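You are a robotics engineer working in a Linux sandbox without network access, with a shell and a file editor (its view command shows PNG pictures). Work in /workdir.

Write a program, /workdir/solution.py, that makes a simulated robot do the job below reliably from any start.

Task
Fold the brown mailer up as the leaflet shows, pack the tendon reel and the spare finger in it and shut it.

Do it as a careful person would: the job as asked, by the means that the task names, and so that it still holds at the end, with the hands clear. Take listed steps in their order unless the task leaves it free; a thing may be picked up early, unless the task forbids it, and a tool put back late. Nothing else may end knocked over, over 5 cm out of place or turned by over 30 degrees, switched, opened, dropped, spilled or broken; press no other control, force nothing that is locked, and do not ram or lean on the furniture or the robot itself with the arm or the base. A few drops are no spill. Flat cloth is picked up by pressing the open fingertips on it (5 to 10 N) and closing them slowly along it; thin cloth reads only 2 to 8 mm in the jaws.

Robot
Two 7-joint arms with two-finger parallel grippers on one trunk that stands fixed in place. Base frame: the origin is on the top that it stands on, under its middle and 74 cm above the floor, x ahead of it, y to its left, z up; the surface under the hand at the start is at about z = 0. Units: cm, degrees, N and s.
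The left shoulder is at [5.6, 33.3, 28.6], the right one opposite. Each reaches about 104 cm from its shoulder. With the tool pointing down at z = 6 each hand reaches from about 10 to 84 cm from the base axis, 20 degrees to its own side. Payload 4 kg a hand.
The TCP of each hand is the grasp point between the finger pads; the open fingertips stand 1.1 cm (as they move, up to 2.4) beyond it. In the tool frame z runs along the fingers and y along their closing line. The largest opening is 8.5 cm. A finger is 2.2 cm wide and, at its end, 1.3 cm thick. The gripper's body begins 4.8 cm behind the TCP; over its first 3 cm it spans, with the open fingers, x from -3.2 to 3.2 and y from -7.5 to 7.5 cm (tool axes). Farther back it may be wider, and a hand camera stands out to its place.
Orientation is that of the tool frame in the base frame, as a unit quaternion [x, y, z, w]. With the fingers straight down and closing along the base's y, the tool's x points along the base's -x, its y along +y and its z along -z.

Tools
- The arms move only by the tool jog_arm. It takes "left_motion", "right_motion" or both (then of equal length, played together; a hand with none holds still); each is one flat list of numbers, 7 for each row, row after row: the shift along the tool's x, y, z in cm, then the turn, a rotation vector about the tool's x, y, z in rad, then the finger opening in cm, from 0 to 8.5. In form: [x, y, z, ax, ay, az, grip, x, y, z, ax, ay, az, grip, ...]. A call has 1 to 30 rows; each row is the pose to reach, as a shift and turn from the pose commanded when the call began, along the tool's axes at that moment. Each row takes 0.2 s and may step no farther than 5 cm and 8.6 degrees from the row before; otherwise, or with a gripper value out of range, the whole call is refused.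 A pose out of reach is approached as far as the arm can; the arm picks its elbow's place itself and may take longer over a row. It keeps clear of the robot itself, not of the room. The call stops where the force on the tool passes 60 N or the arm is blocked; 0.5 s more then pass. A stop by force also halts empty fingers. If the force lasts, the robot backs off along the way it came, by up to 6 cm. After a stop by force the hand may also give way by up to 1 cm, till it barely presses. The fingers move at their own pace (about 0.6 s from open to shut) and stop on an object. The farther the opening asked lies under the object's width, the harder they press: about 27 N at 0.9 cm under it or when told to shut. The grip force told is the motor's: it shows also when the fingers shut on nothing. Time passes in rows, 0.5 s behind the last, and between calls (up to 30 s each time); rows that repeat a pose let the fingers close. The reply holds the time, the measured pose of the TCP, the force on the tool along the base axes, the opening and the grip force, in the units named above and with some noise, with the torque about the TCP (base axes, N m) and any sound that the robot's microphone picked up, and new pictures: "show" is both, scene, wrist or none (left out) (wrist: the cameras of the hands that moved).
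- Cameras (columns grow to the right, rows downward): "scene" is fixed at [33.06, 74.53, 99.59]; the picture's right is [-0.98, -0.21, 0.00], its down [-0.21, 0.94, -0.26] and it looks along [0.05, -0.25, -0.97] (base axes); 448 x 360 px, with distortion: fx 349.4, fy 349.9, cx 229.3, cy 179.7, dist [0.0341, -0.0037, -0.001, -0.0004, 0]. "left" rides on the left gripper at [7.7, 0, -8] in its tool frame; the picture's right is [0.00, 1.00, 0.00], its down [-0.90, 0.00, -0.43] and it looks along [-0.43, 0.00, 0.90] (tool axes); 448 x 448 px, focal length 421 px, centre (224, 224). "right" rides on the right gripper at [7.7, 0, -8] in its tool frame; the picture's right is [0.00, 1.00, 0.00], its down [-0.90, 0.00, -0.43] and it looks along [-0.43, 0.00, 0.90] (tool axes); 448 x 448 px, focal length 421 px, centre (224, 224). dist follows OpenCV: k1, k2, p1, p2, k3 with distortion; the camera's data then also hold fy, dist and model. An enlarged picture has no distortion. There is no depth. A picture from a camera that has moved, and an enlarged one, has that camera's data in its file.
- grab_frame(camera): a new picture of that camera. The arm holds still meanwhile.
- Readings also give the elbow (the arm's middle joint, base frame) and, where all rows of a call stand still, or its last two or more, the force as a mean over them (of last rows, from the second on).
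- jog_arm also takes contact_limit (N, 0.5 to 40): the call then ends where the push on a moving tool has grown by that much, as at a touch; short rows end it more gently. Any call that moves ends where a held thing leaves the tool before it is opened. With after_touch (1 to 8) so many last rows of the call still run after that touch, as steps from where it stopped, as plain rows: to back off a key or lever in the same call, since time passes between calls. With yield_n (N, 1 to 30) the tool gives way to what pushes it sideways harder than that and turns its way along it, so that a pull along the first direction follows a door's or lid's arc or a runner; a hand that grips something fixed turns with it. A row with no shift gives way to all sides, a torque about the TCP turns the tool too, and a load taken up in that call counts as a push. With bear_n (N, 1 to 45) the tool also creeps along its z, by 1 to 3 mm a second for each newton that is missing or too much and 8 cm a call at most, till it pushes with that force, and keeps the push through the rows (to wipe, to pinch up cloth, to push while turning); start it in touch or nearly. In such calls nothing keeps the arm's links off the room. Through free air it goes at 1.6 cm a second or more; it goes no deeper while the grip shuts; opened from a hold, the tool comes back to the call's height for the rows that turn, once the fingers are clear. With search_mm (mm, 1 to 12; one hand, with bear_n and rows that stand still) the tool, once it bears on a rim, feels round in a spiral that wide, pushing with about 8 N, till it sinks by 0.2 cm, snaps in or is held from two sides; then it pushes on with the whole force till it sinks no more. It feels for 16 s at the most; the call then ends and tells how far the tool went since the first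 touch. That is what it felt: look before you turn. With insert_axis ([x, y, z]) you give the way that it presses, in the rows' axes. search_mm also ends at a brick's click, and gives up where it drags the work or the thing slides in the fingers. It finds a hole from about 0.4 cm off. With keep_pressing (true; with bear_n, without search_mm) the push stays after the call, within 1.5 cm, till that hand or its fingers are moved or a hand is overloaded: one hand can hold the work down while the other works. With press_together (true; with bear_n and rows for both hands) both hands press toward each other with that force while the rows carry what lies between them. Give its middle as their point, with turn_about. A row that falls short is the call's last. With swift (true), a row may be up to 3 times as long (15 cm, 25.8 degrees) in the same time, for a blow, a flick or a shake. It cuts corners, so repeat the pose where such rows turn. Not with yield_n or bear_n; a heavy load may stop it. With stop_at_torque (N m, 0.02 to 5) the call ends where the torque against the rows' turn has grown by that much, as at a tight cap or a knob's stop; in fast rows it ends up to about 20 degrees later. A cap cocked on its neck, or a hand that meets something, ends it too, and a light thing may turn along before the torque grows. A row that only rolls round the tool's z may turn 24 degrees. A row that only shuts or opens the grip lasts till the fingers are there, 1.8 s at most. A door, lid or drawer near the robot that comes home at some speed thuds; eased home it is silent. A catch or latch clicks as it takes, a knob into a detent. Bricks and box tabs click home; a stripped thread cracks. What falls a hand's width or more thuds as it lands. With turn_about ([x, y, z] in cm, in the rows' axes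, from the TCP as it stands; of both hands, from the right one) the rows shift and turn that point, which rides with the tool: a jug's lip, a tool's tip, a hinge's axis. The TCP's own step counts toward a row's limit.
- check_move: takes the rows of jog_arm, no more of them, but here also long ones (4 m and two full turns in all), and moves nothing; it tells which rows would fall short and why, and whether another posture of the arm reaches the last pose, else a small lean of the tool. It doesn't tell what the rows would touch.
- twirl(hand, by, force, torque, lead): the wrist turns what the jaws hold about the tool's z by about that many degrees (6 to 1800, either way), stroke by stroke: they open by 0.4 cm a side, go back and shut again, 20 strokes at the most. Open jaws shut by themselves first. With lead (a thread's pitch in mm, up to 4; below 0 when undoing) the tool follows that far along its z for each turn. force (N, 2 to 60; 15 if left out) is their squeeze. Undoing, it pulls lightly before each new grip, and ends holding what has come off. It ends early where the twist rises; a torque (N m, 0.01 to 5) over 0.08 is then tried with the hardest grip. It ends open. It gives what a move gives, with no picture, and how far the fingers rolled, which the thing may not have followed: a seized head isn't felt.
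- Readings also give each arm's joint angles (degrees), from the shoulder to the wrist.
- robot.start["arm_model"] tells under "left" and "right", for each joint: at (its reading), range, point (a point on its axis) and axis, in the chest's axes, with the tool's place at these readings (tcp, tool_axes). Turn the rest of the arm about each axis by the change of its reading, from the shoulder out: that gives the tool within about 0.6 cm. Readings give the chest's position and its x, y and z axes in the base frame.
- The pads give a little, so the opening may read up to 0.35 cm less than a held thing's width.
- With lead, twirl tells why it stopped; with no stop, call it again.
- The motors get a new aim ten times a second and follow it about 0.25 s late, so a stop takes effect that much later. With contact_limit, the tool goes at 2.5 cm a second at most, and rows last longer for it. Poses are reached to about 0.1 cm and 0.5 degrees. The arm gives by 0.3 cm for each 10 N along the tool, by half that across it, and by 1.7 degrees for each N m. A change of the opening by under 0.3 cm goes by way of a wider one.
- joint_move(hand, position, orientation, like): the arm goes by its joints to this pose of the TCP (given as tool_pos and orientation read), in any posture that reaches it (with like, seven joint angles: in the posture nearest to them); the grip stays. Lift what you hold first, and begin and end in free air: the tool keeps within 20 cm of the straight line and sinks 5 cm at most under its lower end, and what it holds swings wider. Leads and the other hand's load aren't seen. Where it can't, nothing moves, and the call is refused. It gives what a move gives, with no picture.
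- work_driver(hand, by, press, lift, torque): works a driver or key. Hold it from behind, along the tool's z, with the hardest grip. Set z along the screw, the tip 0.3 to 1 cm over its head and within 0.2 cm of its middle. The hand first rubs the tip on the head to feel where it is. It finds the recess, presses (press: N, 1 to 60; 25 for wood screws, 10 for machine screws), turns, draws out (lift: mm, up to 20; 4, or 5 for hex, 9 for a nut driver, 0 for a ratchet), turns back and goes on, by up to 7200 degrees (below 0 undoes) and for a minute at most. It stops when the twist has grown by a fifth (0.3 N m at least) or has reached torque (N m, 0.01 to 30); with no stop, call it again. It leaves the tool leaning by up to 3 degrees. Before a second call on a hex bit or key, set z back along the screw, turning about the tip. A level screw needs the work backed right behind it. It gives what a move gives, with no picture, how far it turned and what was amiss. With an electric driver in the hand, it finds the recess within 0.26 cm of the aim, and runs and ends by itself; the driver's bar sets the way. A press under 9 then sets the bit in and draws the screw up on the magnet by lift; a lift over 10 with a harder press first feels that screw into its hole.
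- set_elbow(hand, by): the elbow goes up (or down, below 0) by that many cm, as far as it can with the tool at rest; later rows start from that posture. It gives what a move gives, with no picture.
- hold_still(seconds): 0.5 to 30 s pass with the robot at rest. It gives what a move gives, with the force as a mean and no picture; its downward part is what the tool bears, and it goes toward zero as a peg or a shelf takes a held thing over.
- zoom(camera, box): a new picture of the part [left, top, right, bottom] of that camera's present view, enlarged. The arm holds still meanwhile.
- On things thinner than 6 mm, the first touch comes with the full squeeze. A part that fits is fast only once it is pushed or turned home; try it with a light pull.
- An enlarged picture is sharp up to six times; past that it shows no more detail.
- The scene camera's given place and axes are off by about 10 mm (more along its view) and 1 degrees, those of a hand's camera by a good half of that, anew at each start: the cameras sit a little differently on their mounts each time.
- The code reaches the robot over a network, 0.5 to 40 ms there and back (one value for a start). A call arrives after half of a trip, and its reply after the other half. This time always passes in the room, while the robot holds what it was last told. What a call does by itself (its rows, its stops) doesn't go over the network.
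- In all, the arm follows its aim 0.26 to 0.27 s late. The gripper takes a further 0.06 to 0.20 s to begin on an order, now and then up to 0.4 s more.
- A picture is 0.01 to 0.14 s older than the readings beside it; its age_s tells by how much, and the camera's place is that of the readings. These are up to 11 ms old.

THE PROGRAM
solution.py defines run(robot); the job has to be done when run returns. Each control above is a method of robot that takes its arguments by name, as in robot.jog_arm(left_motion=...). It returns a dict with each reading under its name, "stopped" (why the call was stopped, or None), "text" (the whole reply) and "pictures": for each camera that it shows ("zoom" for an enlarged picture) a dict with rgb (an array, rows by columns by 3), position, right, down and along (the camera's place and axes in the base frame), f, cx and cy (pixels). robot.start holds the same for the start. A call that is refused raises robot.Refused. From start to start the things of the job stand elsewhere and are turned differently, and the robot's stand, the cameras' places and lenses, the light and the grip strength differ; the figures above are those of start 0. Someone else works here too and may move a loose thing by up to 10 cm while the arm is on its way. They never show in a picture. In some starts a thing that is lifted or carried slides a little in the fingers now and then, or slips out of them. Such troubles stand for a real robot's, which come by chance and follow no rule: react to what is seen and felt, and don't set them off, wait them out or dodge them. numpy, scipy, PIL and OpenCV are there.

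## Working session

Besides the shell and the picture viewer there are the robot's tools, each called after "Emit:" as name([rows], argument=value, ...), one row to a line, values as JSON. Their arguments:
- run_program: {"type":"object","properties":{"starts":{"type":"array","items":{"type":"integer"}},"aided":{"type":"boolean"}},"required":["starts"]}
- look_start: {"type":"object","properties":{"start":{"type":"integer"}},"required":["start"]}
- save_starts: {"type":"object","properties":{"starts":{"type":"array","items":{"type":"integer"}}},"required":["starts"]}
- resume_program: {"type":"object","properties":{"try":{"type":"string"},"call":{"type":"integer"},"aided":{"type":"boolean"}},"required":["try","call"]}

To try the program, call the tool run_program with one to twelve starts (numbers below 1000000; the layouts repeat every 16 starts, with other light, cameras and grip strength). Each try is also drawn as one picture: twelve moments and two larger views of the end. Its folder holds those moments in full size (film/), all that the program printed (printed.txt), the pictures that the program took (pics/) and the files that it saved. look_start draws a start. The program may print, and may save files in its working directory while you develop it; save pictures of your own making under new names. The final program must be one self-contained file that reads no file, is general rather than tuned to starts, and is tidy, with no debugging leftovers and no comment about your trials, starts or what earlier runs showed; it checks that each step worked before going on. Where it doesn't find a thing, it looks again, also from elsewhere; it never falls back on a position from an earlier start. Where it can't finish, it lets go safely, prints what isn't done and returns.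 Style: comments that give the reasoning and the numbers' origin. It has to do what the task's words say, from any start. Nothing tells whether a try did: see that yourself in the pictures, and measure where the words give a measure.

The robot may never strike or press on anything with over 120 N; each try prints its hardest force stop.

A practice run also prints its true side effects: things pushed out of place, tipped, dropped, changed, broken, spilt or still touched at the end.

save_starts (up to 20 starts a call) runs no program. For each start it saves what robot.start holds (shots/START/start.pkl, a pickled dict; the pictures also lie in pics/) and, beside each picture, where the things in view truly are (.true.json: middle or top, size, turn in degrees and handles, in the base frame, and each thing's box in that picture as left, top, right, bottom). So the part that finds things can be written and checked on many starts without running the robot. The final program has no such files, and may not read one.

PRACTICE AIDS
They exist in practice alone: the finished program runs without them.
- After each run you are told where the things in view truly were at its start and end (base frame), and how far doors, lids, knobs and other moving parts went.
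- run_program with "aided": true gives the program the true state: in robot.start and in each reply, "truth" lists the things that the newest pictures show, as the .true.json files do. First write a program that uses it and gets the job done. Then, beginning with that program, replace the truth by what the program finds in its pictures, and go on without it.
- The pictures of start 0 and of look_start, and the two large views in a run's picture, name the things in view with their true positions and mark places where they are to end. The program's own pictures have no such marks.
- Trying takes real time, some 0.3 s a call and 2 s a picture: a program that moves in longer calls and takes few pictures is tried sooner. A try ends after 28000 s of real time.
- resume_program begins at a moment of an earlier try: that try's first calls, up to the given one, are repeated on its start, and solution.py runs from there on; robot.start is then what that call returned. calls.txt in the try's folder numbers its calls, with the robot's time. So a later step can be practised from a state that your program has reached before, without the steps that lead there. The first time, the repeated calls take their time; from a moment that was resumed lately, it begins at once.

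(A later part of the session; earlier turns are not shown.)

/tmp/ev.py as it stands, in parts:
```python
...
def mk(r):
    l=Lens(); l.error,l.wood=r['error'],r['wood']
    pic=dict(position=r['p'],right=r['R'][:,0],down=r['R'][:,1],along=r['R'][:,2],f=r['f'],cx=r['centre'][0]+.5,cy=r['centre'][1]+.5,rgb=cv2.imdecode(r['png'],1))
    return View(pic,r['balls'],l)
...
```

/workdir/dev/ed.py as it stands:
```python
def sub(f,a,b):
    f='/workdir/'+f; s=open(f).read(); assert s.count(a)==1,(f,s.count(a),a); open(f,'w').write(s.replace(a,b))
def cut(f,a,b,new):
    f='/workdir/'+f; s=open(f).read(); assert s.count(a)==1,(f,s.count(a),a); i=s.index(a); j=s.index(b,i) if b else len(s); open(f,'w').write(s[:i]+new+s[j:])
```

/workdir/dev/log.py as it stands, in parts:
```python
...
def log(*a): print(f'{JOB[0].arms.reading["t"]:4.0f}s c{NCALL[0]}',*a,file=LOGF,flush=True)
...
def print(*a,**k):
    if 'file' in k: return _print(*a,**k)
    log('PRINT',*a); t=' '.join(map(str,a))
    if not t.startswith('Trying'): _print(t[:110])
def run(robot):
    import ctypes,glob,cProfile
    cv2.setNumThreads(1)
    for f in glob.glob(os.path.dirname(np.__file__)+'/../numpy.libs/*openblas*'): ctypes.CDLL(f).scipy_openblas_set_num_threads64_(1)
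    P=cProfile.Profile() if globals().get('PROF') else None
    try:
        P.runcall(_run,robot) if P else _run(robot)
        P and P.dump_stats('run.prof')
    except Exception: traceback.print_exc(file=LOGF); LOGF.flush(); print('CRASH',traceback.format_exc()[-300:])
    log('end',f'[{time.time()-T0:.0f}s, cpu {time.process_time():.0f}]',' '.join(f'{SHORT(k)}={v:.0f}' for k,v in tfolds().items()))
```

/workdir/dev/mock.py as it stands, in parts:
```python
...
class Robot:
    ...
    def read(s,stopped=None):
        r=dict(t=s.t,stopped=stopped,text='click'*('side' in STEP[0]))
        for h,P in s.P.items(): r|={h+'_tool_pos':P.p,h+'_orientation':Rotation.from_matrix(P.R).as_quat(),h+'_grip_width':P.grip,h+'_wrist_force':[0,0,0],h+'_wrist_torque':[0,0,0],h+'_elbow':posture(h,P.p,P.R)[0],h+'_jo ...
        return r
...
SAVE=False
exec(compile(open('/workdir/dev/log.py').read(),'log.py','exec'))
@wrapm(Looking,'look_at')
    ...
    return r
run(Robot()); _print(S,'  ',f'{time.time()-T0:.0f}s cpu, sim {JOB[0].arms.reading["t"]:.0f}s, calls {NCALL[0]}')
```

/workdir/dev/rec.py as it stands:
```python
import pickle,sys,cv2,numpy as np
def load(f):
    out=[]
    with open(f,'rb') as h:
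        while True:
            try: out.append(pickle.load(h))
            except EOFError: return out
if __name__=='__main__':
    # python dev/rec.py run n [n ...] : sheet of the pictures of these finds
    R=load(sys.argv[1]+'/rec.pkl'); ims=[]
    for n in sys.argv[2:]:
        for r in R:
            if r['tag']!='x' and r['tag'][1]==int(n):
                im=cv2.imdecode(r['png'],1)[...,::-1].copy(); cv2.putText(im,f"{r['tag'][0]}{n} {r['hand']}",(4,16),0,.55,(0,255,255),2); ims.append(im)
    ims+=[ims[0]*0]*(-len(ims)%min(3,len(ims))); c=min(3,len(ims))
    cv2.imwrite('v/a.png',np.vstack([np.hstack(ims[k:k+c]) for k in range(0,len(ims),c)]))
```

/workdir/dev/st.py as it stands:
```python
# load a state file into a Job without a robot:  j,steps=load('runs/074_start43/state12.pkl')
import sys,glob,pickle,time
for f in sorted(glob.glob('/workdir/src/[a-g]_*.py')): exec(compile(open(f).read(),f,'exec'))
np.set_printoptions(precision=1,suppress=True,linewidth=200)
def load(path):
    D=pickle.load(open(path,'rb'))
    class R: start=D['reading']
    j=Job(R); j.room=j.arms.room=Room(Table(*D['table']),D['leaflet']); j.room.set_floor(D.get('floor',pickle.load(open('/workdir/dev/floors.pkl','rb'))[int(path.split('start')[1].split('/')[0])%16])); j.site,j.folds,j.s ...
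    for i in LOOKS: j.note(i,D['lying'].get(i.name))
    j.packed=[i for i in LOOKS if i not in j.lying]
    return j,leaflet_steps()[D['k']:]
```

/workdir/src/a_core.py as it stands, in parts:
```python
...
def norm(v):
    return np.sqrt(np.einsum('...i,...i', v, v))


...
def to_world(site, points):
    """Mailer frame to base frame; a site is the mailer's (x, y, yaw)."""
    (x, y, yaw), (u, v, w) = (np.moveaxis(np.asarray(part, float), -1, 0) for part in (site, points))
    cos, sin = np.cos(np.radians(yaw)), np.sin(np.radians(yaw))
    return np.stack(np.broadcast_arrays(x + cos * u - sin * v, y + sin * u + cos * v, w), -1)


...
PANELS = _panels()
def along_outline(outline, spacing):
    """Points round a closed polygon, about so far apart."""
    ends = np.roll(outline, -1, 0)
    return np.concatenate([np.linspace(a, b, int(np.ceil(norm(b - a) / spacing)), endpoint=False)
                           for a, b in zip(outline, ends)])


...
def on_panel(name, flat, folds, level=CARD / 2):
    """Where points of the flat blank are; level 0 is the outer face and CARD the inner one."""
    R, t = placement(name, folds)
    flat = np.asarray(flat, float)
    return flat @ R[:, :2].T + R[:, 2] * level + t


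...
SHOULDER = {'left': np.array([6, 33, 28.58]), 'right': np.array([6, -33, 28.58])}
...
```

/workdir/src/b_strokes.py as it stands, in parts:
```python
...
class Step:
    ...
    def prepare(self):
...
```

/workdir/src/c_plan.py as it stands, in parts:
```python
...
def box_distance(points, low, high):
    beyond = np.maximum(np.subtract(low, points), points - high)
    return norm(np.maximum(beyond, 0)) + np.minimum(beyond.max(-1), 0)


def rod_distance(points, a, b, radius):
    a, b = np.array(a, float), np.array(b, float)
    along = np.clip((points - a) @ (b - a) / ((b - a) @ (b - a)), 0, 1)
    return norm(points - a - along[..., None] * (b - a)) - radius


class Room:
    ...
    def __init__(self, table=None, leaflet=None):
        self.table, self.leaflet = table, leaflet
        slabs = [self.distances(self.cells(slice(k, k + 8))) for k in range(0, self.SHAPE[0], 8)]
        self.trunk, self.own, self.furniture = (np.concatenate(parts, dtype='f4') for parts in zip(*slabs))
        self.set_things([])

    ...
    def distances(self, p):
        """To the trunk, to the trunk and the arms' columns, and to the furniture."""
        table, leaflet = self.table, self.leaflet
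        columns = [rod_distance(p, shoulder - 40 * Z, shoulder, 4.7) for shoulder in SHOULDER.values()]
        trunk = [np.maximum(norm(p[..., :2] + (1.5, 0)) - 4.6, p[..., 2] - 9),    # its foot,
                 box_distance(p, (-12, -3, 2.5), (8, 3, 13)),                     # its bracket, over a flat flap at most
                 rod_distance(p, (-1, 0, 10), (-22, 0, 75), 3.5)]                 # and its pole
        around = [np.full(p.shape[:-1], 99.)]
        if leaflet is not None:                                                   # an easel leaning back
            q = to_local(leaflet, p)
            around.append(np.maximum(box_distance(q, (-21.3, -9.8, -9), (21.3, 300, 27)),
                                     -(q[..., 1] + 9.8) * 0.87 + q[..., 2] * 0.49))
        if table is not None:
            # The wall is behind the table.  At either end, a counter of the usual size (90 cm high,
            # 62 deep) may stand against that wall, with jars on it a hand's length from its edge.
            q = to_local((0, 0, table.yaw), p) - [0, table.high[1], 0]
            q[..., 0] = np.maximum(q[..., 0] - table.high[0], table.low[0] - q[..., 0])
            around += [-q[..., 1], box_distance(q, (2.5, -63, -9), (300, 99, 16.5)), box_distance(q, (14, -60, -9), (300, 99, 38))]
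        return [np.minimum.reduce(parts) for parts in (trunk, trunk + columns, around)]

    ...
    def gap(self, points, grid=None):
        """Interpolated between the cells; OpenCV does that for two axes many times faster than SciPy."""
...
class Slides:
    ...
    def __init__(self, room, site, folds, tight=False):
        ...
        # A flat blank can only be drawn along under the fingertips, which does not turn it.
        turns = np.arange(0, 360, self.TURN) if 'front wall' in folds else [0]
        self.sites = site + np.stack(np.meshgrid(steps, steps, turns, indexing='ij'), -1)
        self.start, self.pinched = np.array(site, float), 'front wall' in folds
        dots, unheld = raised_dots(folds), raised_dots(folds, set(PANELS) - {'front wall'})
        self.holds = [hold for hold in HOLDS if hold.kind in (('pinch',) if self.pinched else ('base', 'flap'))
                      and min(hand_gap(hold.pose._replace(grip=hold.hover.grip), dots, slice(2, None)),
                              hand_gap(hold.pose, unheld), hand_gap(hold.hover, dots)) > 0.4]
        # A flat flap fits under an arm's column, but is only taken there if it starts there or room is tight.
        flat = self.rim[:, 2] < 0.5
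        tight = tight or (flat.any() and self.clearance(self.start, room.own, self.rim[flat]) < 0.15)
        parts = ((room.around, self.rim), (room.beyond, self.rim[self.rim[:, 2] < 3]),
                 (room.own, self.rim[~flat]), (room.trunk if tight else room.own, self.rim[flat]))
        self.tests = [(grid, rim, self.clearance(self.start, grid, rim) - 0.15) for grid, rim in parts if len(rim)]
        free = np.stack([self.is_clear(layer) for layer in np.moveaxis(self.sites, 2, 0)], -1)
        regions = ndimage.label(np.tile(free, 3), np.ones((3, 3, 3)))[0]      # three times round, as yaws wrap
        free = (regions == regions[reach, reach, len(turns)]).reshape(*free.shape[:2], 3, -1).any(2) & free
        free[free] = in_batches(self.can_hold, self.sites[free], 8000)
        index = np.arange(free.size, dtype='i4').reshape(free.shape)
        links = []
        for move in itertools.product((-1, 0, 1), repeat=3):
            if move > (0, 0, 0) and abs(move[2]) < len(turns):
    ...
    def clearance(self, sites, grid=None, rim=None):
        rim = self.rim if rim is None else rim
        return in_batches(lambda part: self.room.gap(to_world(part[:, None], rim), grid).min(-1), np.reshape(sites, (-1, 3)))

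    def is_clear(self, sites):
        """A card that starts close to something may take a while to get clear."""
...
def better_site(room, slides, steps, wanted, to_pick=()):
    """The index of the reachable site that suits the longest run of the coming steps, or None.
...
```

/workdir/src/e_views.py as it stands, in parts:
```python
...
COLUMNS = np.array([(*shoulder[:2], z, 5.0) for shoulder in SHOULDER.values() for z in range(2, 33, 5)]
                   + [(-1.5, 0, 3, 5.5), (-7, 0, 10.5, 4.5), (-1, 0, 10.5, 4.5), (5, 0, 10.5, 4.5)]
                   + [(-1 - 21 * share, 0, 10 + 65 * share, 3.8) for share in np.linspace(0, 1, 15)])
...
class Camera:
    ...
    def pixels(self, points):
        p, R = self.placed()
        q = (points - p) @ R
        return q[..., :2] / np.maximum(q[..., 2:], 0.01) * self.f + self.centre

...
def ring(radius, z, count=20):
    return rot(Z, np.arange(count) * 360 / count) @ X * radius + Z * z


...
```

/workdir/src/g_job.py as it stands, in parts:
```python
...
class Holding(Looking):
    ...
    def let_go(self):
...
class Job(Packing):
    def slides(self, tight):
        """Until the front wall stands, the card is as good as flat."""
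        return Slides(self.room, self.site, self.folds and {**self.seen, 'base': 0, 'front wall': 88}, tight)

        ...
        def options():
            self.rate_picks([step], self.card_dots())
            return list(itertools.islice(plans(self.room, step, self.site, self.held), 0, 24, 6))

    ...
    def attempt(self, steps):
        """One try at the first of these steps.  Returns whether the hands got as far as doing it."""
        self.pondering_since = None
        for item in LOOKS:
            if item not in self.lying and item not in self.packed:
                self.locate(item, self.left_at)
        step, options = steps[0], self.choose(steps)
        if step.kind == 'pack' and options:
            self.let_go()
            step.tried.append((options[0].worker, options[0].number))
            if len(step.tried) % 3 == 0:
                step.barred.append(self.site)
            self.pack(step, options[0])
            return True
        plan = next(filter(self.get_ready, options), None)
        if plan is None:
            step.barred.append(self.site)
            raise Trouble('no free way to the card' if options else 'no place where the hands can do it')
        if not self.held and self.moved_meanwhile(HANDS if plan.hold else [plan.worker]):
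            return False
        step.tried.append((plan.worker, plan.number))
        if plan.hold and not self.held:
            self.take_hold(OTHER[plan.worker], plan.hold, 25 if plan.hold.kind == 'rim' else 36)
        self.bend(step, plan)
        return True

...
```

```bash
cd /workdir; cat > /tmp/e3.py <<'E'
exec(open('/workdir/dev/ed.py').read())
sub('src/g_job.py','''        if step.kind == 'pack' and options:
            self.let_go()
            step.tried.append((options[0].worker, options[0].number))
            if len(step.tried) % 3 == 0:
                step.barred.append(self.site)
''','''        if step.kind in ('pack', 'wall') and len(step.tried) % 3 == 2:
            step.barred.append(self.site)                         # after a third failure, try it elsewhere
        if step.kind == 'pack' and options:
            self.let_go()
            step.tried.append((options[0].worker, options[0].number))
''')
sub('dev/mock.py','''calls {NCALL[0]}')''','''calls {NCALL[0]}',__import__('resource').getrusage(0).ru_maxrss//1024,'MB')''')
sub('dev/log.py','''cpu {time.process_time():.0f}]',''','''cpu {time.process_time():.0f}, {__import__("resource").getrusage(0).ru_maxrss//1024} MB]',''')
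E
python /tmp/e3.py; ./mocks 13 14; cut -c1-150 /tmp/mock/13/log.txt | grep -v "find\|glance\|hold \|item" | head -70
```

```text
Giving up: it failed time and again. Not done: raise the front wall; raise the back wall; set the back wall up
13    56s cpu, sim 58s, calls 30 217 MB
10
The mailer is folded, packed and shut.
14    254s cpu, sim 779s, calls 320 359 MB
1
calibration views 6
  21s c7 survey [ 12.5  10.9 -80. ] [0. 0. 0.] Table(yaw=-90, low=array([-47. ,  -6.5]), high=array([73. , 63.5])) [ 49.2   5.1 -93. ] [(array([ 33., 
  21s c7 == 0 raise the front wall [5s] [ 12.5  10.9 -80. ]
  21s c7   TROUBLE no place where the hands can do it
  30s c12   NOT DONE
  30s c12 PRINT Trying again to raise the front wall: no place where the hands can do it.
  30s c12   TROUBLE no place where the hands can do it
  33s c14   NOT DONE
  33s c14 PRINT Trying again to raise the front wall: no place where the hands can do it.
  33s c14   TROUBLE no place where the hands can do it
  36s c16   NOT DONE
  36s c16 PRINT Trying again to raise the front wall: no place where the hands can do it.
  36s c16   TROUBLE no place where the hands can do it
  39s c18   NOT DONE
  39s c18 PRINT Trying again to raise the front wall: no place where the hands can do it.
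  39s c18   TROUBLE no place where the hands can do it
  42s c20   NOT DONE
  42s c20 PRINT Trying again to raise the front wall: no place where the hands can do it.
  42s c20   TROUBLE no place where the hands can do it
  46s c22   NOT DONE
  46s c22 PRINT Trying again to raise the front wall: no place where the hands can do it.
  46s c22   TROUBLE no place where the hands can do it
  49s c24   NOT DONE
  49s c24 PRINT Trying again to raise the front wall: no place where the hands can do it.
  49s c24   TROUBLE no place where the hands can do it
  52s c26   NOT DONE
  52s c26 PRINT Trying again to raise the front wall: no place where the hands can do it.
  52s c26   TROUBLE no place where the hands can do it
  55s c28   NOT DONE
  55s c28 PRINT Trying again to raise the front wall: no place where the hands can do it.
  55s c28   TROUBLE no place where the hands can do it
  58s c30   NOT DONE
  58s c30 PRINT Trying again to raise the front wall: no place where the hands can do it.
  58s c30 PRINT Giving up: it failed time and again. Not done: raise the front wall; raise the back wall; set the back wall upright; fold in the left 
  58s c30 end [56s, cpu 56, 217 MB] 
```

```bash
cd /workdir; cat > /tmp/t2.py <<'E'
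exec(open('/workdir/dev/st.py').read())
j,steps=load('runs/079_start61/state0.pkl')
print(j.site,j.lying,j.room.leaflet)
s=steps[0].prepare()
for mind in ([],):
    j.mind(mind); sl=j.slides(True)
    print('tests',[(len(r),a) for g,r,a in sl.tests],len(sl.holds))
    C=sl.cost.reshape(95,95); S=sl.sites.reshape(95,95,3)
    for i in range(47-3,47+9):
        print(f'{S[i,0,0]:5.1f}',end=' ')
        for k in range(47-6,47+24):
            site=S[i,k]; sw=j.room.gap(to_world(site,s.swing),j.room.own).min()
            c=('o' if np.isfinite(C[i,k]) else 'c' if sl.is_clear(site[None])[0] else '.')
            print(f'{c}{sw:+.0f}',end=' ')
        print()
    print(S[0,47-6,1])
E
python /tmp/t2.py; ls runs | grep -E "start(13|29|45|61)$"
```

```text
[ 12.5  10.9 -80.1] {Item(name='spare finger', size=(11.5, 1.8, 1.9), place=(0, -2.1), camera=0, tips=0.7, yaws=(0, 180)): array([ 33.1,  35.1, -44.4]), Item(name='tendon reel', size=(5, 5, 1.7), place=(1.0, 1.6), camera=90, tips=0.35, yaws=range(0, 360, 20)): array([19.2, 32.4,  0. ])} [ 49.5   5.2 -93. ]
tests [(144, array([0.2], dtype=float32)), (144, array([13.9], dtype=float32)), (144, array([-0.1], dtype=float32))] 270
  9.5 .-3 .-3 .-3 .-3 .-2 .-3 .-3 .-3 .-2 .-2 .-2 .-1 .-1 o-2 o-3 o-3 o-3 o-4 o-4 o-3 o-4 .-4 .-4 .-4 .-4 .-4 .-4 .-3 .-4 .-4 
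 10.5 .-2 .-2 .-2 .-2 .-2 .-2 .-2 .-2 .-2 .-2 .-2 .-1 o-1 o-2 o-3 o-4 o-4 o-4 o-4 o-4 o-4 .-4 .-4 .-4 .-4 .-4 .-4 .-4 .-4 .-4 
 11.5 .-2 .-2 .-2 .-2 .-2 .-2 .-2 .-2 .-1 .-1 o-1 o-1 o-1 o-2 o-3 o-4 o-4 o-4 o-4 o-4 o-4 .-4 .-4 .-4 .-4 .-5 .-4 .-4 .-4 .-4 
 12.5 .-2 .-2 .-2 .-2 .-2 .-2 o-2 o-1 o-1 o-1 o-1 .-0 .-1 .-2 .-3 .-4 .-5 .-5 .-5 .-4 .-4 .-4 .-4 .-4 .-4 .-4 .-4 .-4 .-4 .-4 
 13.5 .-2 .-2 .-2 .-2 .-1 .-2 .-1 .-1 .-1 .-1 .-1 .-0 .-1 .-2 .-3 .-3 .-4 .-4 .-4 .-4 .-4 .-5 .-4 .-5 .-4 .-4 .-4 .-4 .-4 .-4 
 14.5 .-2 .-1 .-2 .-1 .-1 .-1 .-1 .-1 .-1 .-1 .-0 .+0 .-0 .-2 .-2 .-3 .-4 .-4 .-4 .-4 .-4 .-5 .-4 .-4 .-4 .-4 .-4 .-4 .-4 .-5 
 15.5 .-1 .-1 .-1 .-1 .-1 .-1 .-1 .-0 .+0 .+0 .+0 .+1 .-0 .-1 .-2 .-3 .-4 .-4 .-4 .-4 .-3 .-4 .-4 .-5 .-4 .-4 .-4 .-4 .-3 .-4 
 16.5 .-0 .-0 .-0 .-0 .+0 .+0 .+0 .+1 .+1 .+1 .+1 .+1 .-0 .-1 .-2 .-3 .-4 .-4 .-4 .-4 .-3 .-4 .-4 .-5 .-4 .-4 .-4 .-4 .-3 .-4 
 17.5 .+0 .+1 .+1 .+1 .+1 .+1 .+1 .+1 .+1 .+1 .+1 .+1 .+0 .-1 .-2 .-3 .-4 .-4 .-4 .-4 .-4 .-4 .-4 .-4 .-4 .-4 .-4 .-4 .-4 .-4 
 18.5 .+1 .+1 .+1 .+1 .+1 .+1 .+2 .+2 .+2 .+2 .+2 .+1 .+0 .-1 .-2 .-3 .-3 .-3 .-3 .-4 .-4 .-3 .-3 .-4 .-3 .-3 .-3 .-3 .-3 .-3 
 19.5 .+1 .+1 .+2 .+2 .+2 .+2 .+2 .+2 .+2 .+3 .+2 .+1 .+1 .-0 .-1 .-2 .-2 .-3 .-3 .-3 .-3 .-3 .-3 .-3 .-3 .-2 .-2 .-2 .-2 .-2 
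 20.5 .+2 .+2 .+3 .+3 .+3 .+3 .+3 .+3 .+3 .+4 .+3 .+2 .+1 .+0 .-0 .-1 .-1 .-2 .-2 .-2 .-2 .-2 .-2 .-2 .-2 .-1 .-2 .-1 .-1 .-1 
4.925870088748809
007_start13
008_start13
023_start13
024_start13
025_start13
064_start13
065_start13
076_start45
079_start61
```

```bash
cd /workdir; python dev/rec.py runs/079_start61 2 4 6; ls runs/079_start61/pics | head -40
```

```text
000_left.json
000_left.png
000_right.json
000_right.png
000_scene.json
000_scene.png
007_left.json
007_left.png
009_left.json
009_left.png
012_left.json
012_left.png
014_left.json
014_left.png
016_left.json
016_left.png
019_left.json
019_left.png
021_right.json
021_right.png
023_right.json
023_right.png
026_right.json
026_right.png
028_right.json
028_right.png
030_right.json
030_right.png
033_right.json
033_right.png
036_left.json
036_left.png
039_right.json
039_right.png
042_left.json
042_left.png
044_right.json
044_right.png
047_left.json
047_left.png
```

View /workdir/v/a.png

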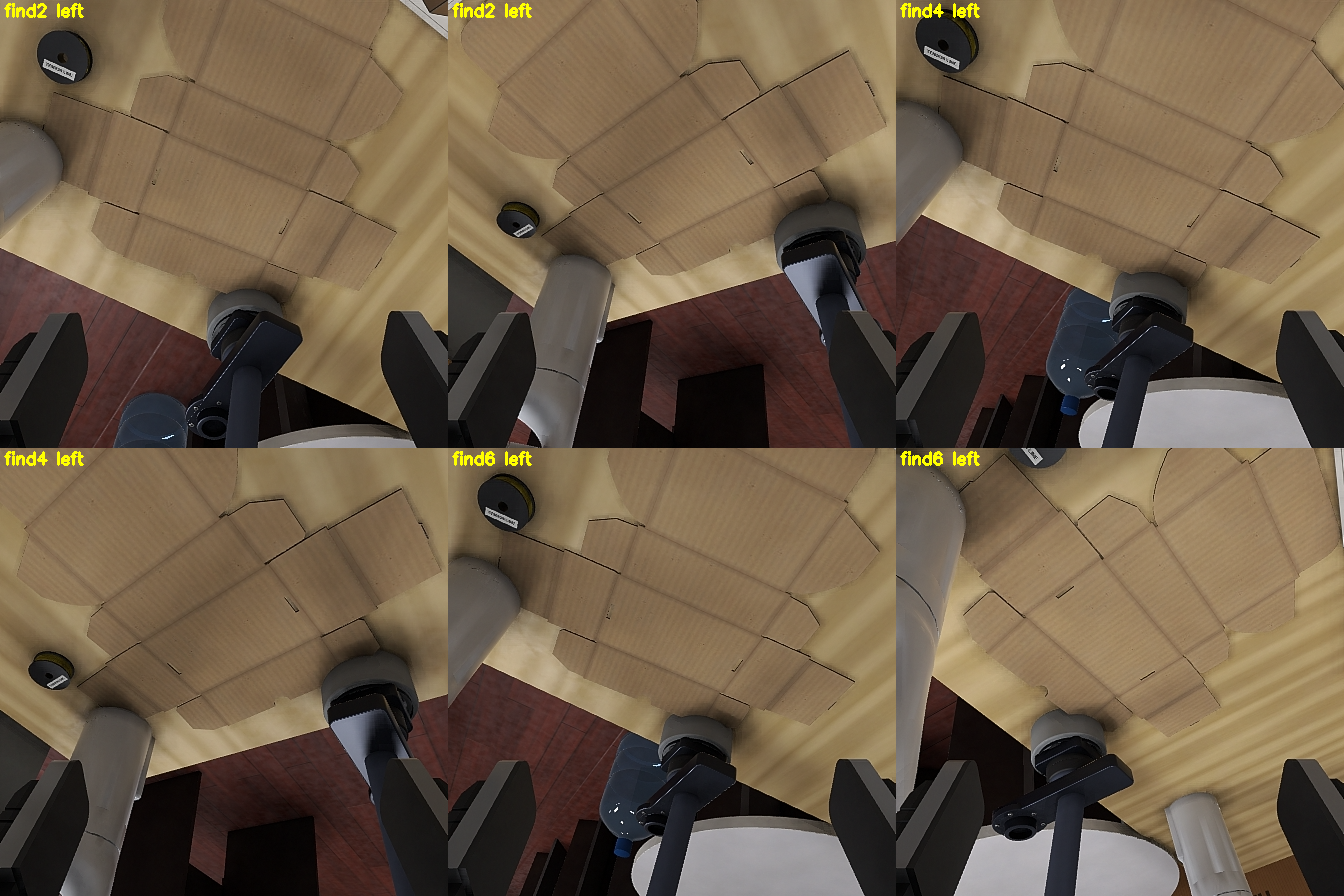

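```bash
cd /workdir; for r in 023_start13 025_start13 064_start13 065_start13 076_start45; do echo $r; (cat runs/$r/log.txt 2>/dev/null || cat runs/$r/printed.txt) | cut -c1-170 | head -14; done; cat > /tmp/t3.py <<'E'
exec(open('/tmp/ev.py').read().split('def counts')[0])
R=rec.load('runs/079_start61/rec.pkl'); ims=[]
for r in R:
    if len(ims)>=9: break
    v=mk(r); c=v.pixels(np.array([0,0,3.]))
    if not((c>40)&(c<408)).all(): continue
    if any(norm(v.p-p)<6 for p,_ in ims): continue
    im=cv2.resize(v.rgb,None,fx=4,fy=4,interpolation=cv2.INTER_CUBIC)[...,::-1].copy()
    def dr(P,col):
        for q in v.pixels(P): cv2.circle(im,tuple(((q+.5)*4).round().astype(int)),1,col,-1)
    for z,col in((0,(0,255,0)),(3,(255,255,0)),(6,(0,0,255))): dr(ring(4.6,z,60)+[-1.5,0,0],col)
    T=r['truth']; site=np.array([*T['brown mailer'][1][:2],T['brown mailer'][2]])
    dr(to_world(site,on_panel('right front ear',along_outline(PANELS['right front ear'].outline,.3),{'front wall':T['front wall'][0]})),(255,0,255))
    a=((c*4).astype(int)-280).clip(0,1792-560); ims.append((v.p,im[a[1]:a[1]+560,a[0]:a[0]+560])); print(v.p)
ims=[i for _,i in ims]; ims+=[ims[0]*0]*(-len(ims)%3)
cv2.imwrite('v/a.png',np.vstack([np.hstack(ims[k:k+3]) for k in range(0,len(ims),3)]))
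E
python /tmp/t3.py
```

```text
023_start13
-1.3640976482537899 left [ 18.5  -1.1 -30. ] 18.684833585297206
== slid t=31 call 11 z1:  | site [ 18.58  -1.08 -29.87] err [-8.32  3.28] -40.1 0
  site error [-8.32  3.28] -40.1
   bal [-2.8 -4.2  0. ] 32
   bal [-1.4 -4.3  0. ] 10
   bal [-1.  -1.3  0. ] 14
call 18
-90 0 0 no free way for the left hand
-90 0 0 no free way for the left hand
-90 0 10 no free way for the left hand
-90 14 0 no free way for the left hand
-90 14 10 no free way for the left hand
-90 -14 0 no free way for the left hand
-90 28 0 no free way for the left hand
025_start13
call 7
shut flat [-4.9  0.3  7.3] mu 0.68 [-4.4 -1.8  8. ] mu 0.59 hand [2.45 0.08] card [0. 0.] 0.0
open flat y [-1.6 -0.3  7.3] mu 0.22 [-0.   0.9  9.2] mu 0.10 hand [2.9  0.12] card [0. 0.] 0.0
open flat x [0.9 5.8 7.7] mu 0.77 [-0.4  3.7  7. ] mu 0.53 hand [-0.07 -2.59] card [-0.36 -0.34] -2.0
   stop: stopped in row 4 (right hand): the held thing left the tool; the commanded pose is now the measured one
open lean y [-3.6  0.5  7.1] mu 0.51 [-4.2 -0.6  7.4] mu 0.58 hand [2.45 0.12] card [0. 0.] 0.0
open lean x [0.1 4.2 8. ] mu 0.53 [-1.6  3.4  6. ] mu 0.62 hand [-0.12 -2.74] card [0. 0.] 0.0
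roll [-4.2  0.1  7.1] mu 0.60 [-4.1 -0.4  6.6] mu 0.62 hand [2.69 0.05] card [0. 0.] 0.0
table [-3.7 -0.3  5.1] mu 0.72 [-4.8 -0.1  8. ] mu 0.60 hand [2.53 0.14] card [0. 0.] 0.0
   stop: stopped in row 3 (left hand): the held thing left the tool; the commanded pose is now the measured one
   stop: stopped in row 3 (right hand): the held thing left the tool; the commanded pose is now the measured one
free flat [-3.2  0.7  7. ] mu 0.47 [-3.4 -0.6  8.3] mu 0.42 hand [2.74 0.03] card [2.02 0.02] 0.0
   stop: stopped in row 4 (right hand): the held thing left the tool; the commanded pose is now the measured one
free flat 20 [-4.1 -2.3 17.6] mu 0.26 [-6.9 -0.9 18.2] mu 0.38 hand [2.1  0.18] card [1.53 0.09] 0.0
064_start13
left [ 19.84  33.98  44.     0.     0.   160.04] True
right [ 60.88  44.    44.     0.     0.   119.12] True
None None None None None None None None None None None None t 31.5 38.26827096939087
tendon reel 100.0 [ 18.9  32.5 -85. ]
spare finger 119.99999999999999 [ 33.  35. -45.]
t 57.5 63.31982922554016
065_start13
  66s c44 survey [ 12.52  10.93 -80.57] [ 0.   0.  -0.6] Table(yaw=-90.0, low=array([-46.5,  -6. ]), high=array([58. , 63.5])) [ 49.4    5.2  -93.92] [(array([ 33.09,  35
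  66s c44 == 0 raise the front wall [111s] [ 12.5  10.9 -80.6]
  83s c50   glance1 prior [ 0.   0.  -0.6] fit [ 0.2 -0.3 -0.8] 0.97/0.11 
  88s c53   hold left base [3.1 3.6 0.7] lean 35 g 6.59
  88s c53   bend right m 0.4 axis [-0. -0.  1.] cam [ 0. -1.  0.] tip [ -5.5 -12.2   0. ]
 100s c57    stop: stopped in row 3 (left hand): the held thing left the tool; the commanded pose is now the measured one
 116s c66   find2 prior [ 0.   0.  -0.6] err [ 0.2  0.  -0.7] 0.95/0.07 fw=121(-0) 
 116s c66   NOT DONE
 122s c70   glance3 prior [ 0.2  0.  -0.7] fit [ 0.2 -0.3 -0.8] 0.95/0.10 
 127s c73   hold left base [3.1 3.6 0.7] lean 35 g 6.64
 127s c73   bend right m 0.3 axis [-0. -0.  1.] cam [ 0. -1.  0.] tip [ -5.5 -12.2   0. ]
 138s c76    stop: stopped in row 5 (left hand): the held thing left the tool; the commanded pose is now the measured one
 153s c85   find4 prior [ 0.1  0.  -0.8] err [ 0.   0.  -0.7] 0.97/0.06 fw=129(0) 
 153s c85   NOT DONE
076_start45
  63s c44 survey [ 12.52  10.92 -80.6 ] [ 0.   0.  -0.6] Table(yaw=-90.0, low=array([-46.5,  -6. ]), high=array([56. , 63.5])) [ 49.4    5.03 -93.64] [(array([ 32.99,  35
  63s c44 == 0 raise the front wall [123s] [ 12.5  10.9 -80.6]
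  81s c50   glance1 prior [ 0.   0.  -0.6] fit [ 0.1 -0.2 -0.6] 0.97/0.11 free 0.97 
  87s c53   hold left base [3.1 3.6 0.7] lean 35 g 6.79
  87s c53   bend right m 0.4 axis [-0. -0.  1.] cam [ 0. -1.  0.] tip [ -5.5 -12.2   0. ]
 100s c61   flap slipped
 130s c75    stop: stopped in row 6 (left hand): the held thing left the tool; the commanded pose is now the measured one
 150s c89   find2 prior [ 0.3 -0.3  3.5] err [0.1 0.1 0.2] 0.93/0.06 fw=116(9) 
 150s c89 == 1 raise the back wall [289s] [ 13.   11.  -83.8]
 169s c90   set aside spare finger
 192s c93   item spare finger [ 32.89  35.08 -44.38] 1.00 [-0.1  0.   0.6]
 218s c103   touch False z 3.08 of 3.33 [ 0.4  0.  -0.1] [ 0.2 -0.3 -0.7]
 224s c108   item spare finger [  38.95  -23.98 -179.9 ] 1.00 [-0.2  0.   0.1]
 224s c108   now at [  38.95  -23.98 -179.9 ] 21.9
[27.  17.1  9.2]
[28.8 19.4 46.1]
[38.6 -6.9 37.9]
[40.5 19.3 36.2]
[23.1 39.2 38.5]
[36.8 28.8 35.8]
[34.  14.8 44.9]
[23.5 25.6 46. ]
[41.7  1.2 39.4]
```

View /workdir/v/a.png

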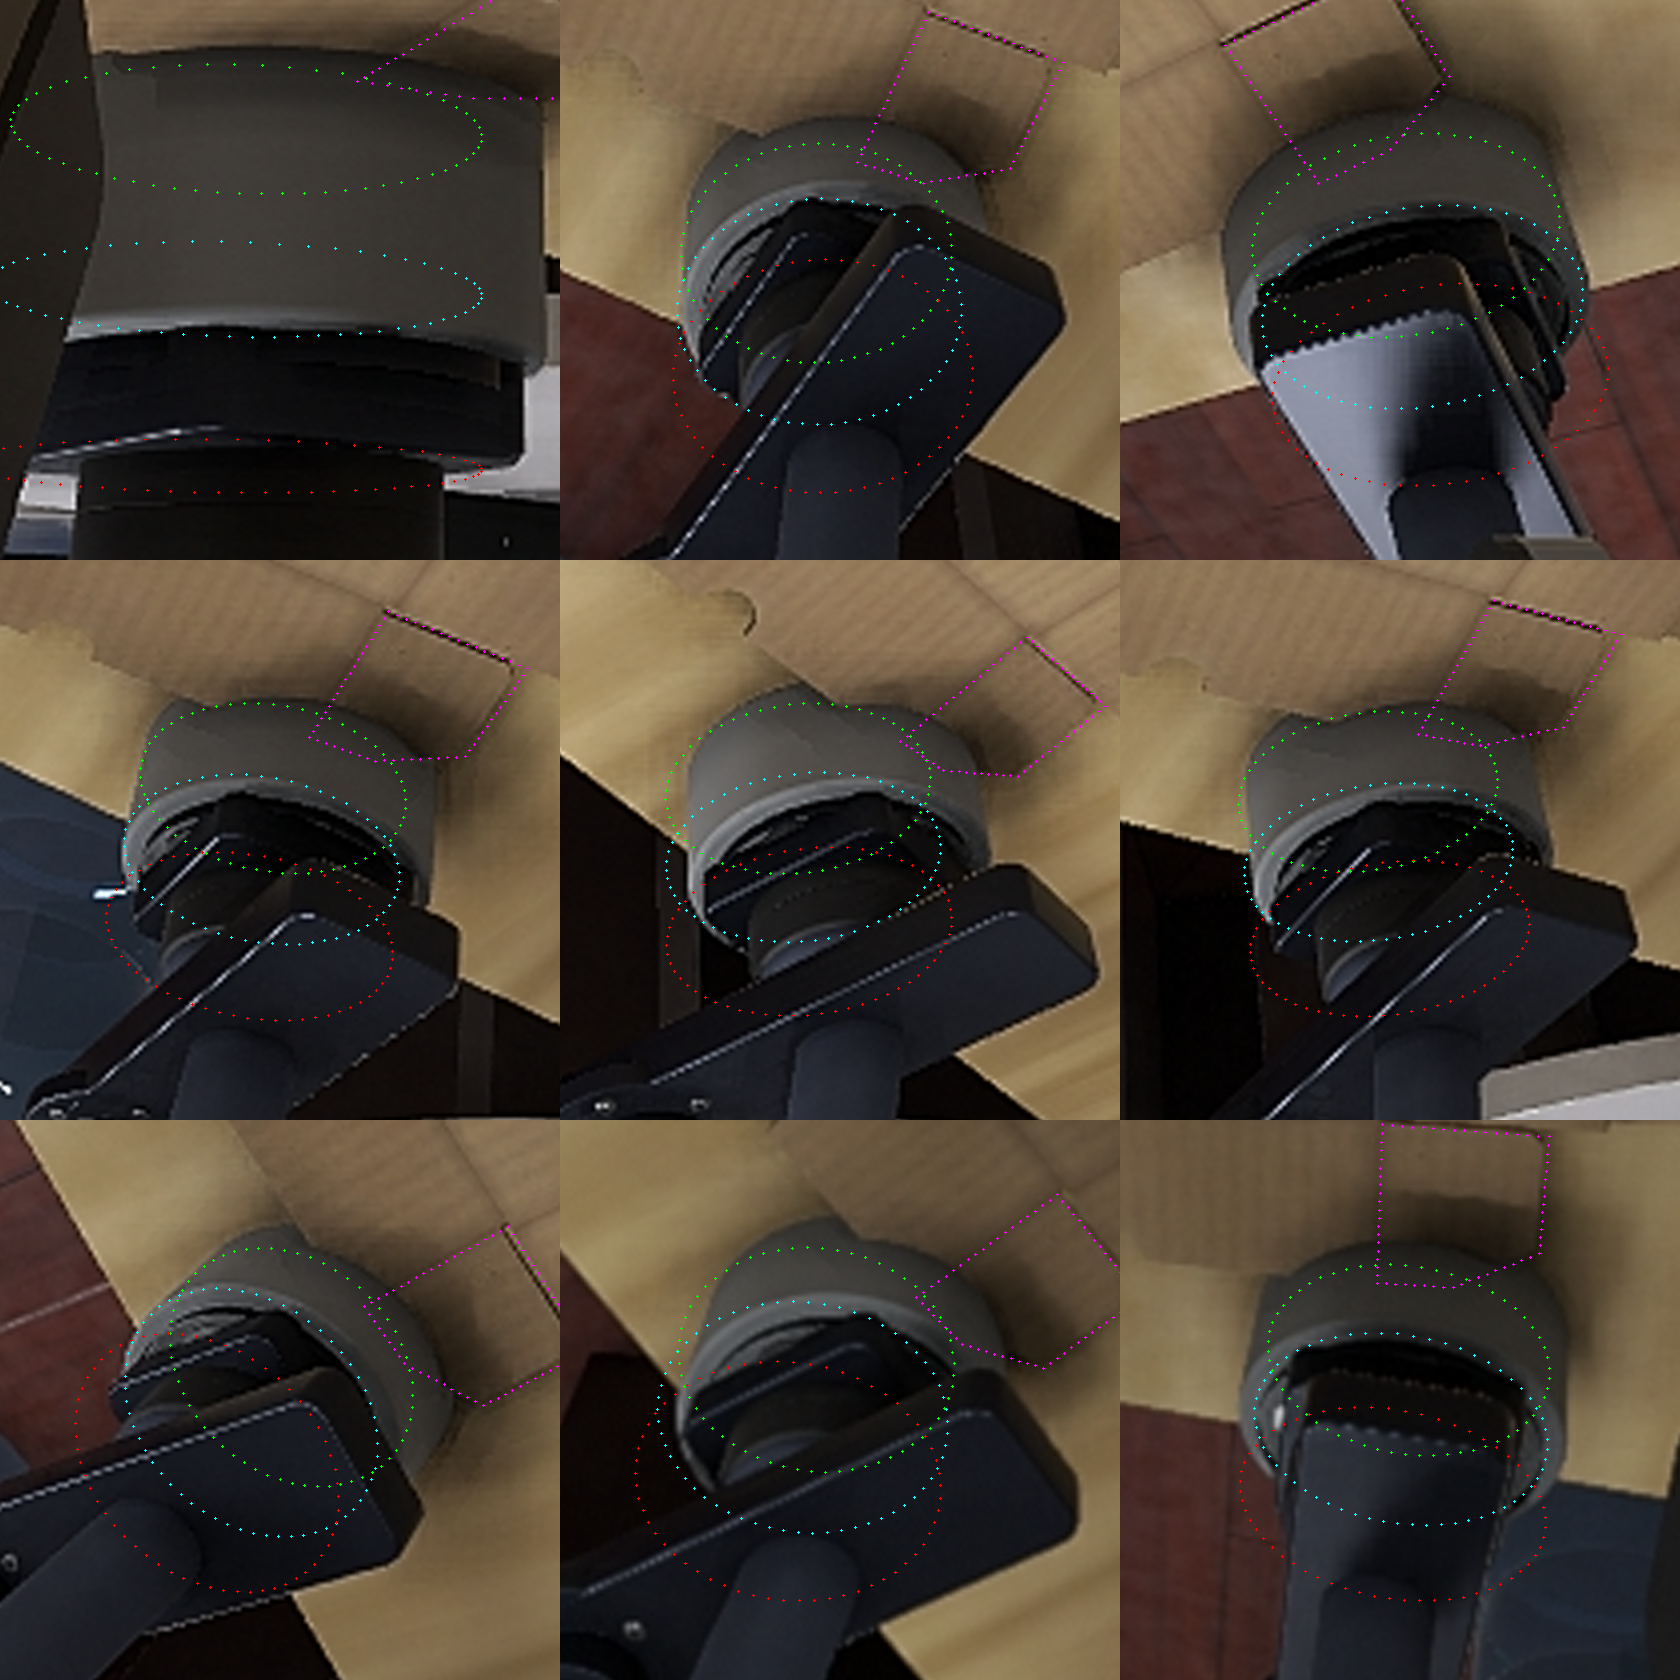

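```bash
cd /workdir; cat > /tmp/e4.py <<'E'
exec(open('/workdir/dev/ed.py').read())
cut('src/c_plan.py','''        """To the trunk, to the trunk and the arms' columns''','''        around = [np.full''','''        """To the robot's own fixed parts, and to the furniture."""
        table, leaflet = self.table, self.leaflet
        own = [rod_distance(p, shoulder - 40 * Z, shoulder, 4.7) for shoulder in SHOULDER.values()]     # the arms' columns,
        own += [np.maximum(norm(p[..., :2]) - 5.2, p[..., 2] - 4),                # the trunk's foot,
                np.maximum(norm(p[..., :2] + (1.5, 0)) - 4.6, p[..., 2] - 9),     # its neck,
                box_distance(p, (-12, -3, 8), (8, 3, 13)),                        # its bracket
                rod_distance(p, (-1, 0, 10), (-22, 0, 75), 3.5)]                  # and its pole
''')
sub('src/c_plan.py','for parts in (trunk, trunk + columns, around)]','for parts in (own, around)]')
sub('src/c_plan.py','self.trunk, self.own, self.furniture =','self.own, self.furniture =')
cut('src/c_plan.py','''        # A flat flap fits under an arm's column''','''        self.tests =''','''        # A flat flap fits under the trunk and the arms' columns, but is only taken there if it starts there or room is tight.
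        flat = self.rim[:, 2] < 0.5
        tight = tight or (flat.any() and self.clearance(self.start, room.own, self.rim[flat]) < 0.15)
        parts = ((room.around, self.rim), (room.beyond, self.rim[self.rim[:, 2] < 3]), (room.own, self.rim[~(flat & tight)]))
''')
sub('src/e_views.py','[(-1.5, 0, 3, 5.5), ','[(-0.5, 0, 2.5, 5.8), ')
E
python /tmp/e4.py; grep -n "room.trunk" src/*.py dev/log.py dev/mock.py; cat > /tmp/t2.py <<'E'
exec(open('/workdir/dev/st.py').read())
j,steps=load('runs/079_start61/state0.pkl')
s=steps[0].prepare()
for mind in (j.lying,[]):
    j.mind(mind); sl=j.slides(True)
    C=sl.cost.reshape(95,95); S=sl.sites.reshape(95,95,3)
    for i in range(47-8,47+24,1):
        print(f'{S[i,0,0]:5.1f}',end=' ')
        clear=sl.is_clear(S[i]); sw=j.room.gap(to_world(S[i][:,None],s.swing),j.room.own).min(1)
        print(''.join((('#' if sw[k]>1.1 else '+' if sw[k]>.4 else 'o') if np.isfinite(C[i,k]) else 'c' if clear[k] else '.') for k in range(95)))
    print(S[0,0,1])
    c=better_site(j.room,sl,steps[:11],0.9); print(c is not None and (sl.sites[c],sl.cost[c]))
E
python /tmp/t2.py
```

```text
  4.5 .....ooooooooooooooooooooooooooooooooooooooooooooo.............................................
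  5.5 oooooooooooooooooooooooooooooooooooooooooooooooooo.............................................
  6.5 oooooooooooooooooooooooooooooooooooooooooooooooooo.............................................
  7.5 oooooooooooooooooooooooooooooooooooooooooooooooooo.............................................
  8.5 ooooooooooooooooooooooooooooooooooooooooooooooooooo............................................
  9.5 ooooooooooooooooooooooooooooooooooooooooooooooooooo............................................
 10.5 ooooooooooooooooooooo.....ooooooooooooooooooooooooo............................................
 11.5 oooooooooooooooo.......................oooooooooooo............................................
 12.5 ooooooooooo...................................ooooo............................................
 13.5 ooooooooo......................................................................................
 14.5 ooooooooo......................................................................................
 15.5 ooooooooo......................................................................................
 16.5 oooooooo.......................................................................................
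 17.5 oooooooo.......................................................................................
 18.5 oooooooo.......................................................................................
 19.5 oooooooo.......................................................................................
 20.5 oooooo.........................................................................................
 21.5 oooo...........................................................................................
 22.5 o+++...........................................................................................
 23.5 ####...........................................................................................
 24.5 ####...........................................................................................
 25.5 ####...........................................................................................
 26.5 ####...........................................................................................
 27.5 ###............................................................................................
 28.5 ###............................................................................................
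 29.5 ###............................................................................................
 30.5 ###............................................................................................
 31.5 ###............................................................................................
 32.5 ###............................................................................................
 33.5 ###............................................................................................
 34.5 ###............................................................................................
 35.5 ...............................................................................................
-36.07412991125119
(array([ 25.5, -35.1, -80.1]), np.float64(56.79898953437805))
  4.5 .....ooooooooooooooooooooooooooooooooooooooooooooooooooooooooo.................................
  5.5 oooooooooooooooooooooooooooooooooooooooooooooooooooooooooooooo.................................
  6.5 oooooooooooooooooooooooooooooooooooooooooooooooooooooooooooooo.................................
  7.5 oooooooooooooooooooooooooooooooooooooooooooooooooooooooooooooo.................................
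  8.5 oooooooooooooooooooooooooooooooooooooooooooooooooooooooooooooo.................................
  9.5 oooooooooooooooooooooooooooooooooooooooooooooooooooooooooooooo.................................
 10.5 ooooooooooooooooooooo.....oooooooooooooooooooooooooooooooooooo.................................
 11.5 oooooooooooooooo.......................ooooooooooooooooooooooo.................................
 12.5 ooooooooooo...................................oooooo...........................................
 13.5 ooooooooo......................................................................................
 14.5 ooooooooo......................................................................................
 15.5 ooooooooo......................................................................................
 16.5 oooooooo.......................................................................................
 17.5 oooooooo.......................................................................................
 18.5 oooooooo.......................................................................................
 19.5 oooooooo.......................................................................................
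 20.5 oooooo.........................................................................................
 21.5 oooo...........................................................................................
 22.5 o+++...........................................................................................
 23.5 ####...........................................................................................
 24.5 ####...........................................................................................
 25.5 ####...........................................................................................
 26.5 ####...........................................................................................
 27.5 ###............................................................................................
 28.5 ###............................................................................................
 29.5 ###............................................................................................
 30.5 ###............................................................................................
 31.5 ###............................................................................................
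 32.5 ###............................................................................................
 33.5 ###............................................................................................
 34.5 ###............................................................................................
 35.5 ...............................................................................................
-36.07412991125119
(array([ 25.5, -35.1, -80.1]), np.float64(56.79898953437805))
```

```bash
cd /workdir; ./build LAST=2; (./mocks 12 > /tmp/m12.txt 2>&1 &) ; grep -v "find\|glance\|hold \|item" /tmp/mock/14/log.txt | cut -c1-150 | tail -22
```

```text
 540s c214   touch True z 3.32 of 2.62 [0. 0. 0.] [0. 0. 0.]
 546s c218 == 12 pack the spare finger [99s] [ 19.  15. 319.]
 546s c221   set aside spare finger
 556s c228   now at [  23.73  -56.36 -101.  ] 61.8
 556s c228   TROUBLE no place where the hands can do it
 567s c234   NOT DONE
 567s c234 PRINT Trying again to pack the spare finger: no place where the hands can do it.
 567s c237   set aside spare finger
 577s c243   now at [  27.65  -57.13 -101.  ] 62.7
 603s c253   touch True z 3.83 of 3.13 [0. 0. 0.] [0. 0. 0.]
 608s c257 == 13 bend the left lid wing [233s] [ 19.  15. 319.]
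 608s c257   slide 17.0 [ 19.  15. 319.] [ 22.  15. 599.]
 647s c273   bend left m 1.5 axis [-0.4 -0.1  0.9] cam [-0.5 -0.8 -0.3] tip [-13.5  10.9   7.6]
 669s c282 == 14 bend the right lid wing [251s] [ 22.  15. 239.]
 669s c282       no route 5 left [-7. 23. 35.  0. 20. 97.] [-66.  42.  10. -38. -20.  44.] 0 0.0s
 684s c286   bend left m 1.8 axis [ 0.6 -0.4  0.7] cam [0.  0.9 0.4] tip [13.  11.6  8. ]
 707s c295 == 15 bend the tuck flap [252s] [ 22.  15. 239.]
 726s c299   bend right m 2.2 axis [-0.   0.7  0.7] cam [-1.  0. -0.] tip [ 2.5 14.9 14.5]
 741s c305 == 16 shut the lid [253s] [ 22.  15. 239.]
 752s c310   bend right m 2.3 axis [0.2 0.7 0.7] cam [-1.   0.1  0.1] tip [ 1.2  8.5 14.2]
 779s c320 PRINT The mailer is folded, packed and shut.
 779s c320 end [254s, cpu 252, 359 MB] 
```

Emit:
run_program(starts=[13], aided=true)

```text
start 13: the program ran to its end; ended at 448 s after 208 calls; force stops 0; side effects: none; picture: runs/080_start13/film.png
truly, at the start (base frame, cm): brown mailer middle [12.5, 10.9, 0.1], turned -80.0 degrees; tendon reel middle [18.9, 32.5, 0.9], turned -85.0 degrees; brown mailer inside top [12.8, 11.0, 0.3], turned -80.0 degrees; spare finger middle [33.0, 35.0, 1.0], turned -45.0 degrees; leaflet middle [49.2, 5.1, 13.3], turned -93.0 degrees; brown mailer right lid wing middle [30.1, 3.8, 0.1], turned to 0.0 degrees (shut 90.0, open 0.0); brown mailer tuck flap middle [36.0, 14.9, 0.1], turned to -0.0 degrees (shut 90.0, open 0.0); brown mailer lid middle [28.4, 13.6, 0.1], turned to -0.0 degrees (shut 90.0, open 0.0); brown mailer right back ear middle [22.1, 1.7, 0.1], turned to 0.0 degrees (shut 90.0, open 0.0); lid middle [15.0, 62.0, 27.4], turned -90.0 degrees; brown mailer back wall middle [20.5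, 12.3, 0.1], turned to -0.0 degrees (shut 90.0, open 0.0); silica gel jar middle [15.0, 62.0, 21.9], turned -90.0 degrees; brown mailer left lid wing middle [26.8, 23.4, 0.1], turned to 0.0 degrees (shut 90.0, open 0.0); brown mailer right outer wall middle [14.4, -0.7, 0.1], turned to -0.0 degrees (shut 90.0, open 0.0); brown mailer right wall top middle [15.0, -3.9, 0.1], turned to -0.0 degrees (shut 90.0, open 0.0); brown mailer right inner wall middle [15.5, -7.1, 0.1], turned to -0.0 degrees (shut 90.0, open 0.0)
truly, at the end (base frame, cm): brown mailer middle [32.4, -21.2, 0.1], turned 169.0 degrees; tendon reel middle [18.9, 32.5, 0.9], turned -85.0 degrees; brown mailer inside top [32.3, -21.6, 0.3], turned 169.0 degrees; spare finger middle [33.0, 35.0, 1.0], turned -45.0 degrees; brown mailer tuck flap middle [30.2, -32.2, 17.6], turned to 1.4 degrees (shut 90.0, open 0.0); brown mailer right lid wing middle [20.8, -28.5, 10.2], turned to 0.4 degrees (shut 90.0, open 0.0); brown mailer lid middle [30.5, -30.4, 10.2], turned to 16.9 degrees (shut 90.0, open 0.0); brown mailer left lid wing middle [40.3, -32.4, 10.2], turned to 0.3 degrees (shut 90.0, open 0.0); brown mailer right back ear middle [20.6, -25.6, 2.6], turned to 0.3 degrees (shut 90.0, open 0.0); brown mailer right front ear middle [23.1, -13.2, 2.8], turned to -0.8 degrees (shut 90.0, open 0.0); brown mailer right wall top middle [17.6, -18.3, 0.1], turned to -0.1 degrees (shut 90.0, open 0.0); brown mailer right outer wall middle [20.8, -18.9, 0.1], turned to 0.0 degrees (shut 90.0, open 0.0); brown mailer right inner wall middle [14.4, -17.7, 0.1], turned to 0.1 degrees (shut 90.0, open 0.0); brown mailer back wall middle [31.1, -27.8, 2.7], turned to 59.3 degrees (shut 90.0, open 0.0);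 brown mailer front wall middle [33.6, -15.2, 3.0], turned to 70.9 degrees (shut 90.0, open 0.0); brown mailer left back ear middle [41.5, -29.7, 2.6], turned to 0.5 degrees (shut 90.0, open 0.0)
truly, parts that move: brown mailer right lid wing turns from 90 (shut) to 0 (open) degrees: 0 at the start, 0 to 0.5 on the way, 0.4 at the end; brown mailer tuck flap turns from 90 (shut) to 0 (open) degrees: -0 at the start, -0 to 8.8 on the way, 1.4 at the end; brown mailer lid turns from 90 (shut) to 0 (open) degrees: -0 at the start, -0 to 37.1 on the way, 16.9 at the end; brown mailer right back ear turns from 90 (shut) to 0 (open) degrees: 0 at the start, 0 to 0.3 on the way, 0.3 at the end; brown mailer back wall turns from 90 (shut) to 0 (open) degrees: -0 at the start, -0.2 to 123.9 on the way, 59.3 at the end; brown mailer left lid wing turns from 90 (shut) to 0 (open) degrees: 0 at the start, 0 to 0.4 on the way, 0.3 at the end; brown mailer right outer wall turns from 90 (shut) to 0 (open) degrees: -0 at the start, -0.2 to 0.3 on the way, 0 at the end; brown mailer right wall top turns from 90 (shut) to 0 (open) degrees: -0 at the start, -1 to 0.2 on the way, -0.1 at the end
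Giving up: dev stop. Not done: set the back wall upright; fold in the left back ear; fold in the left front ea
```

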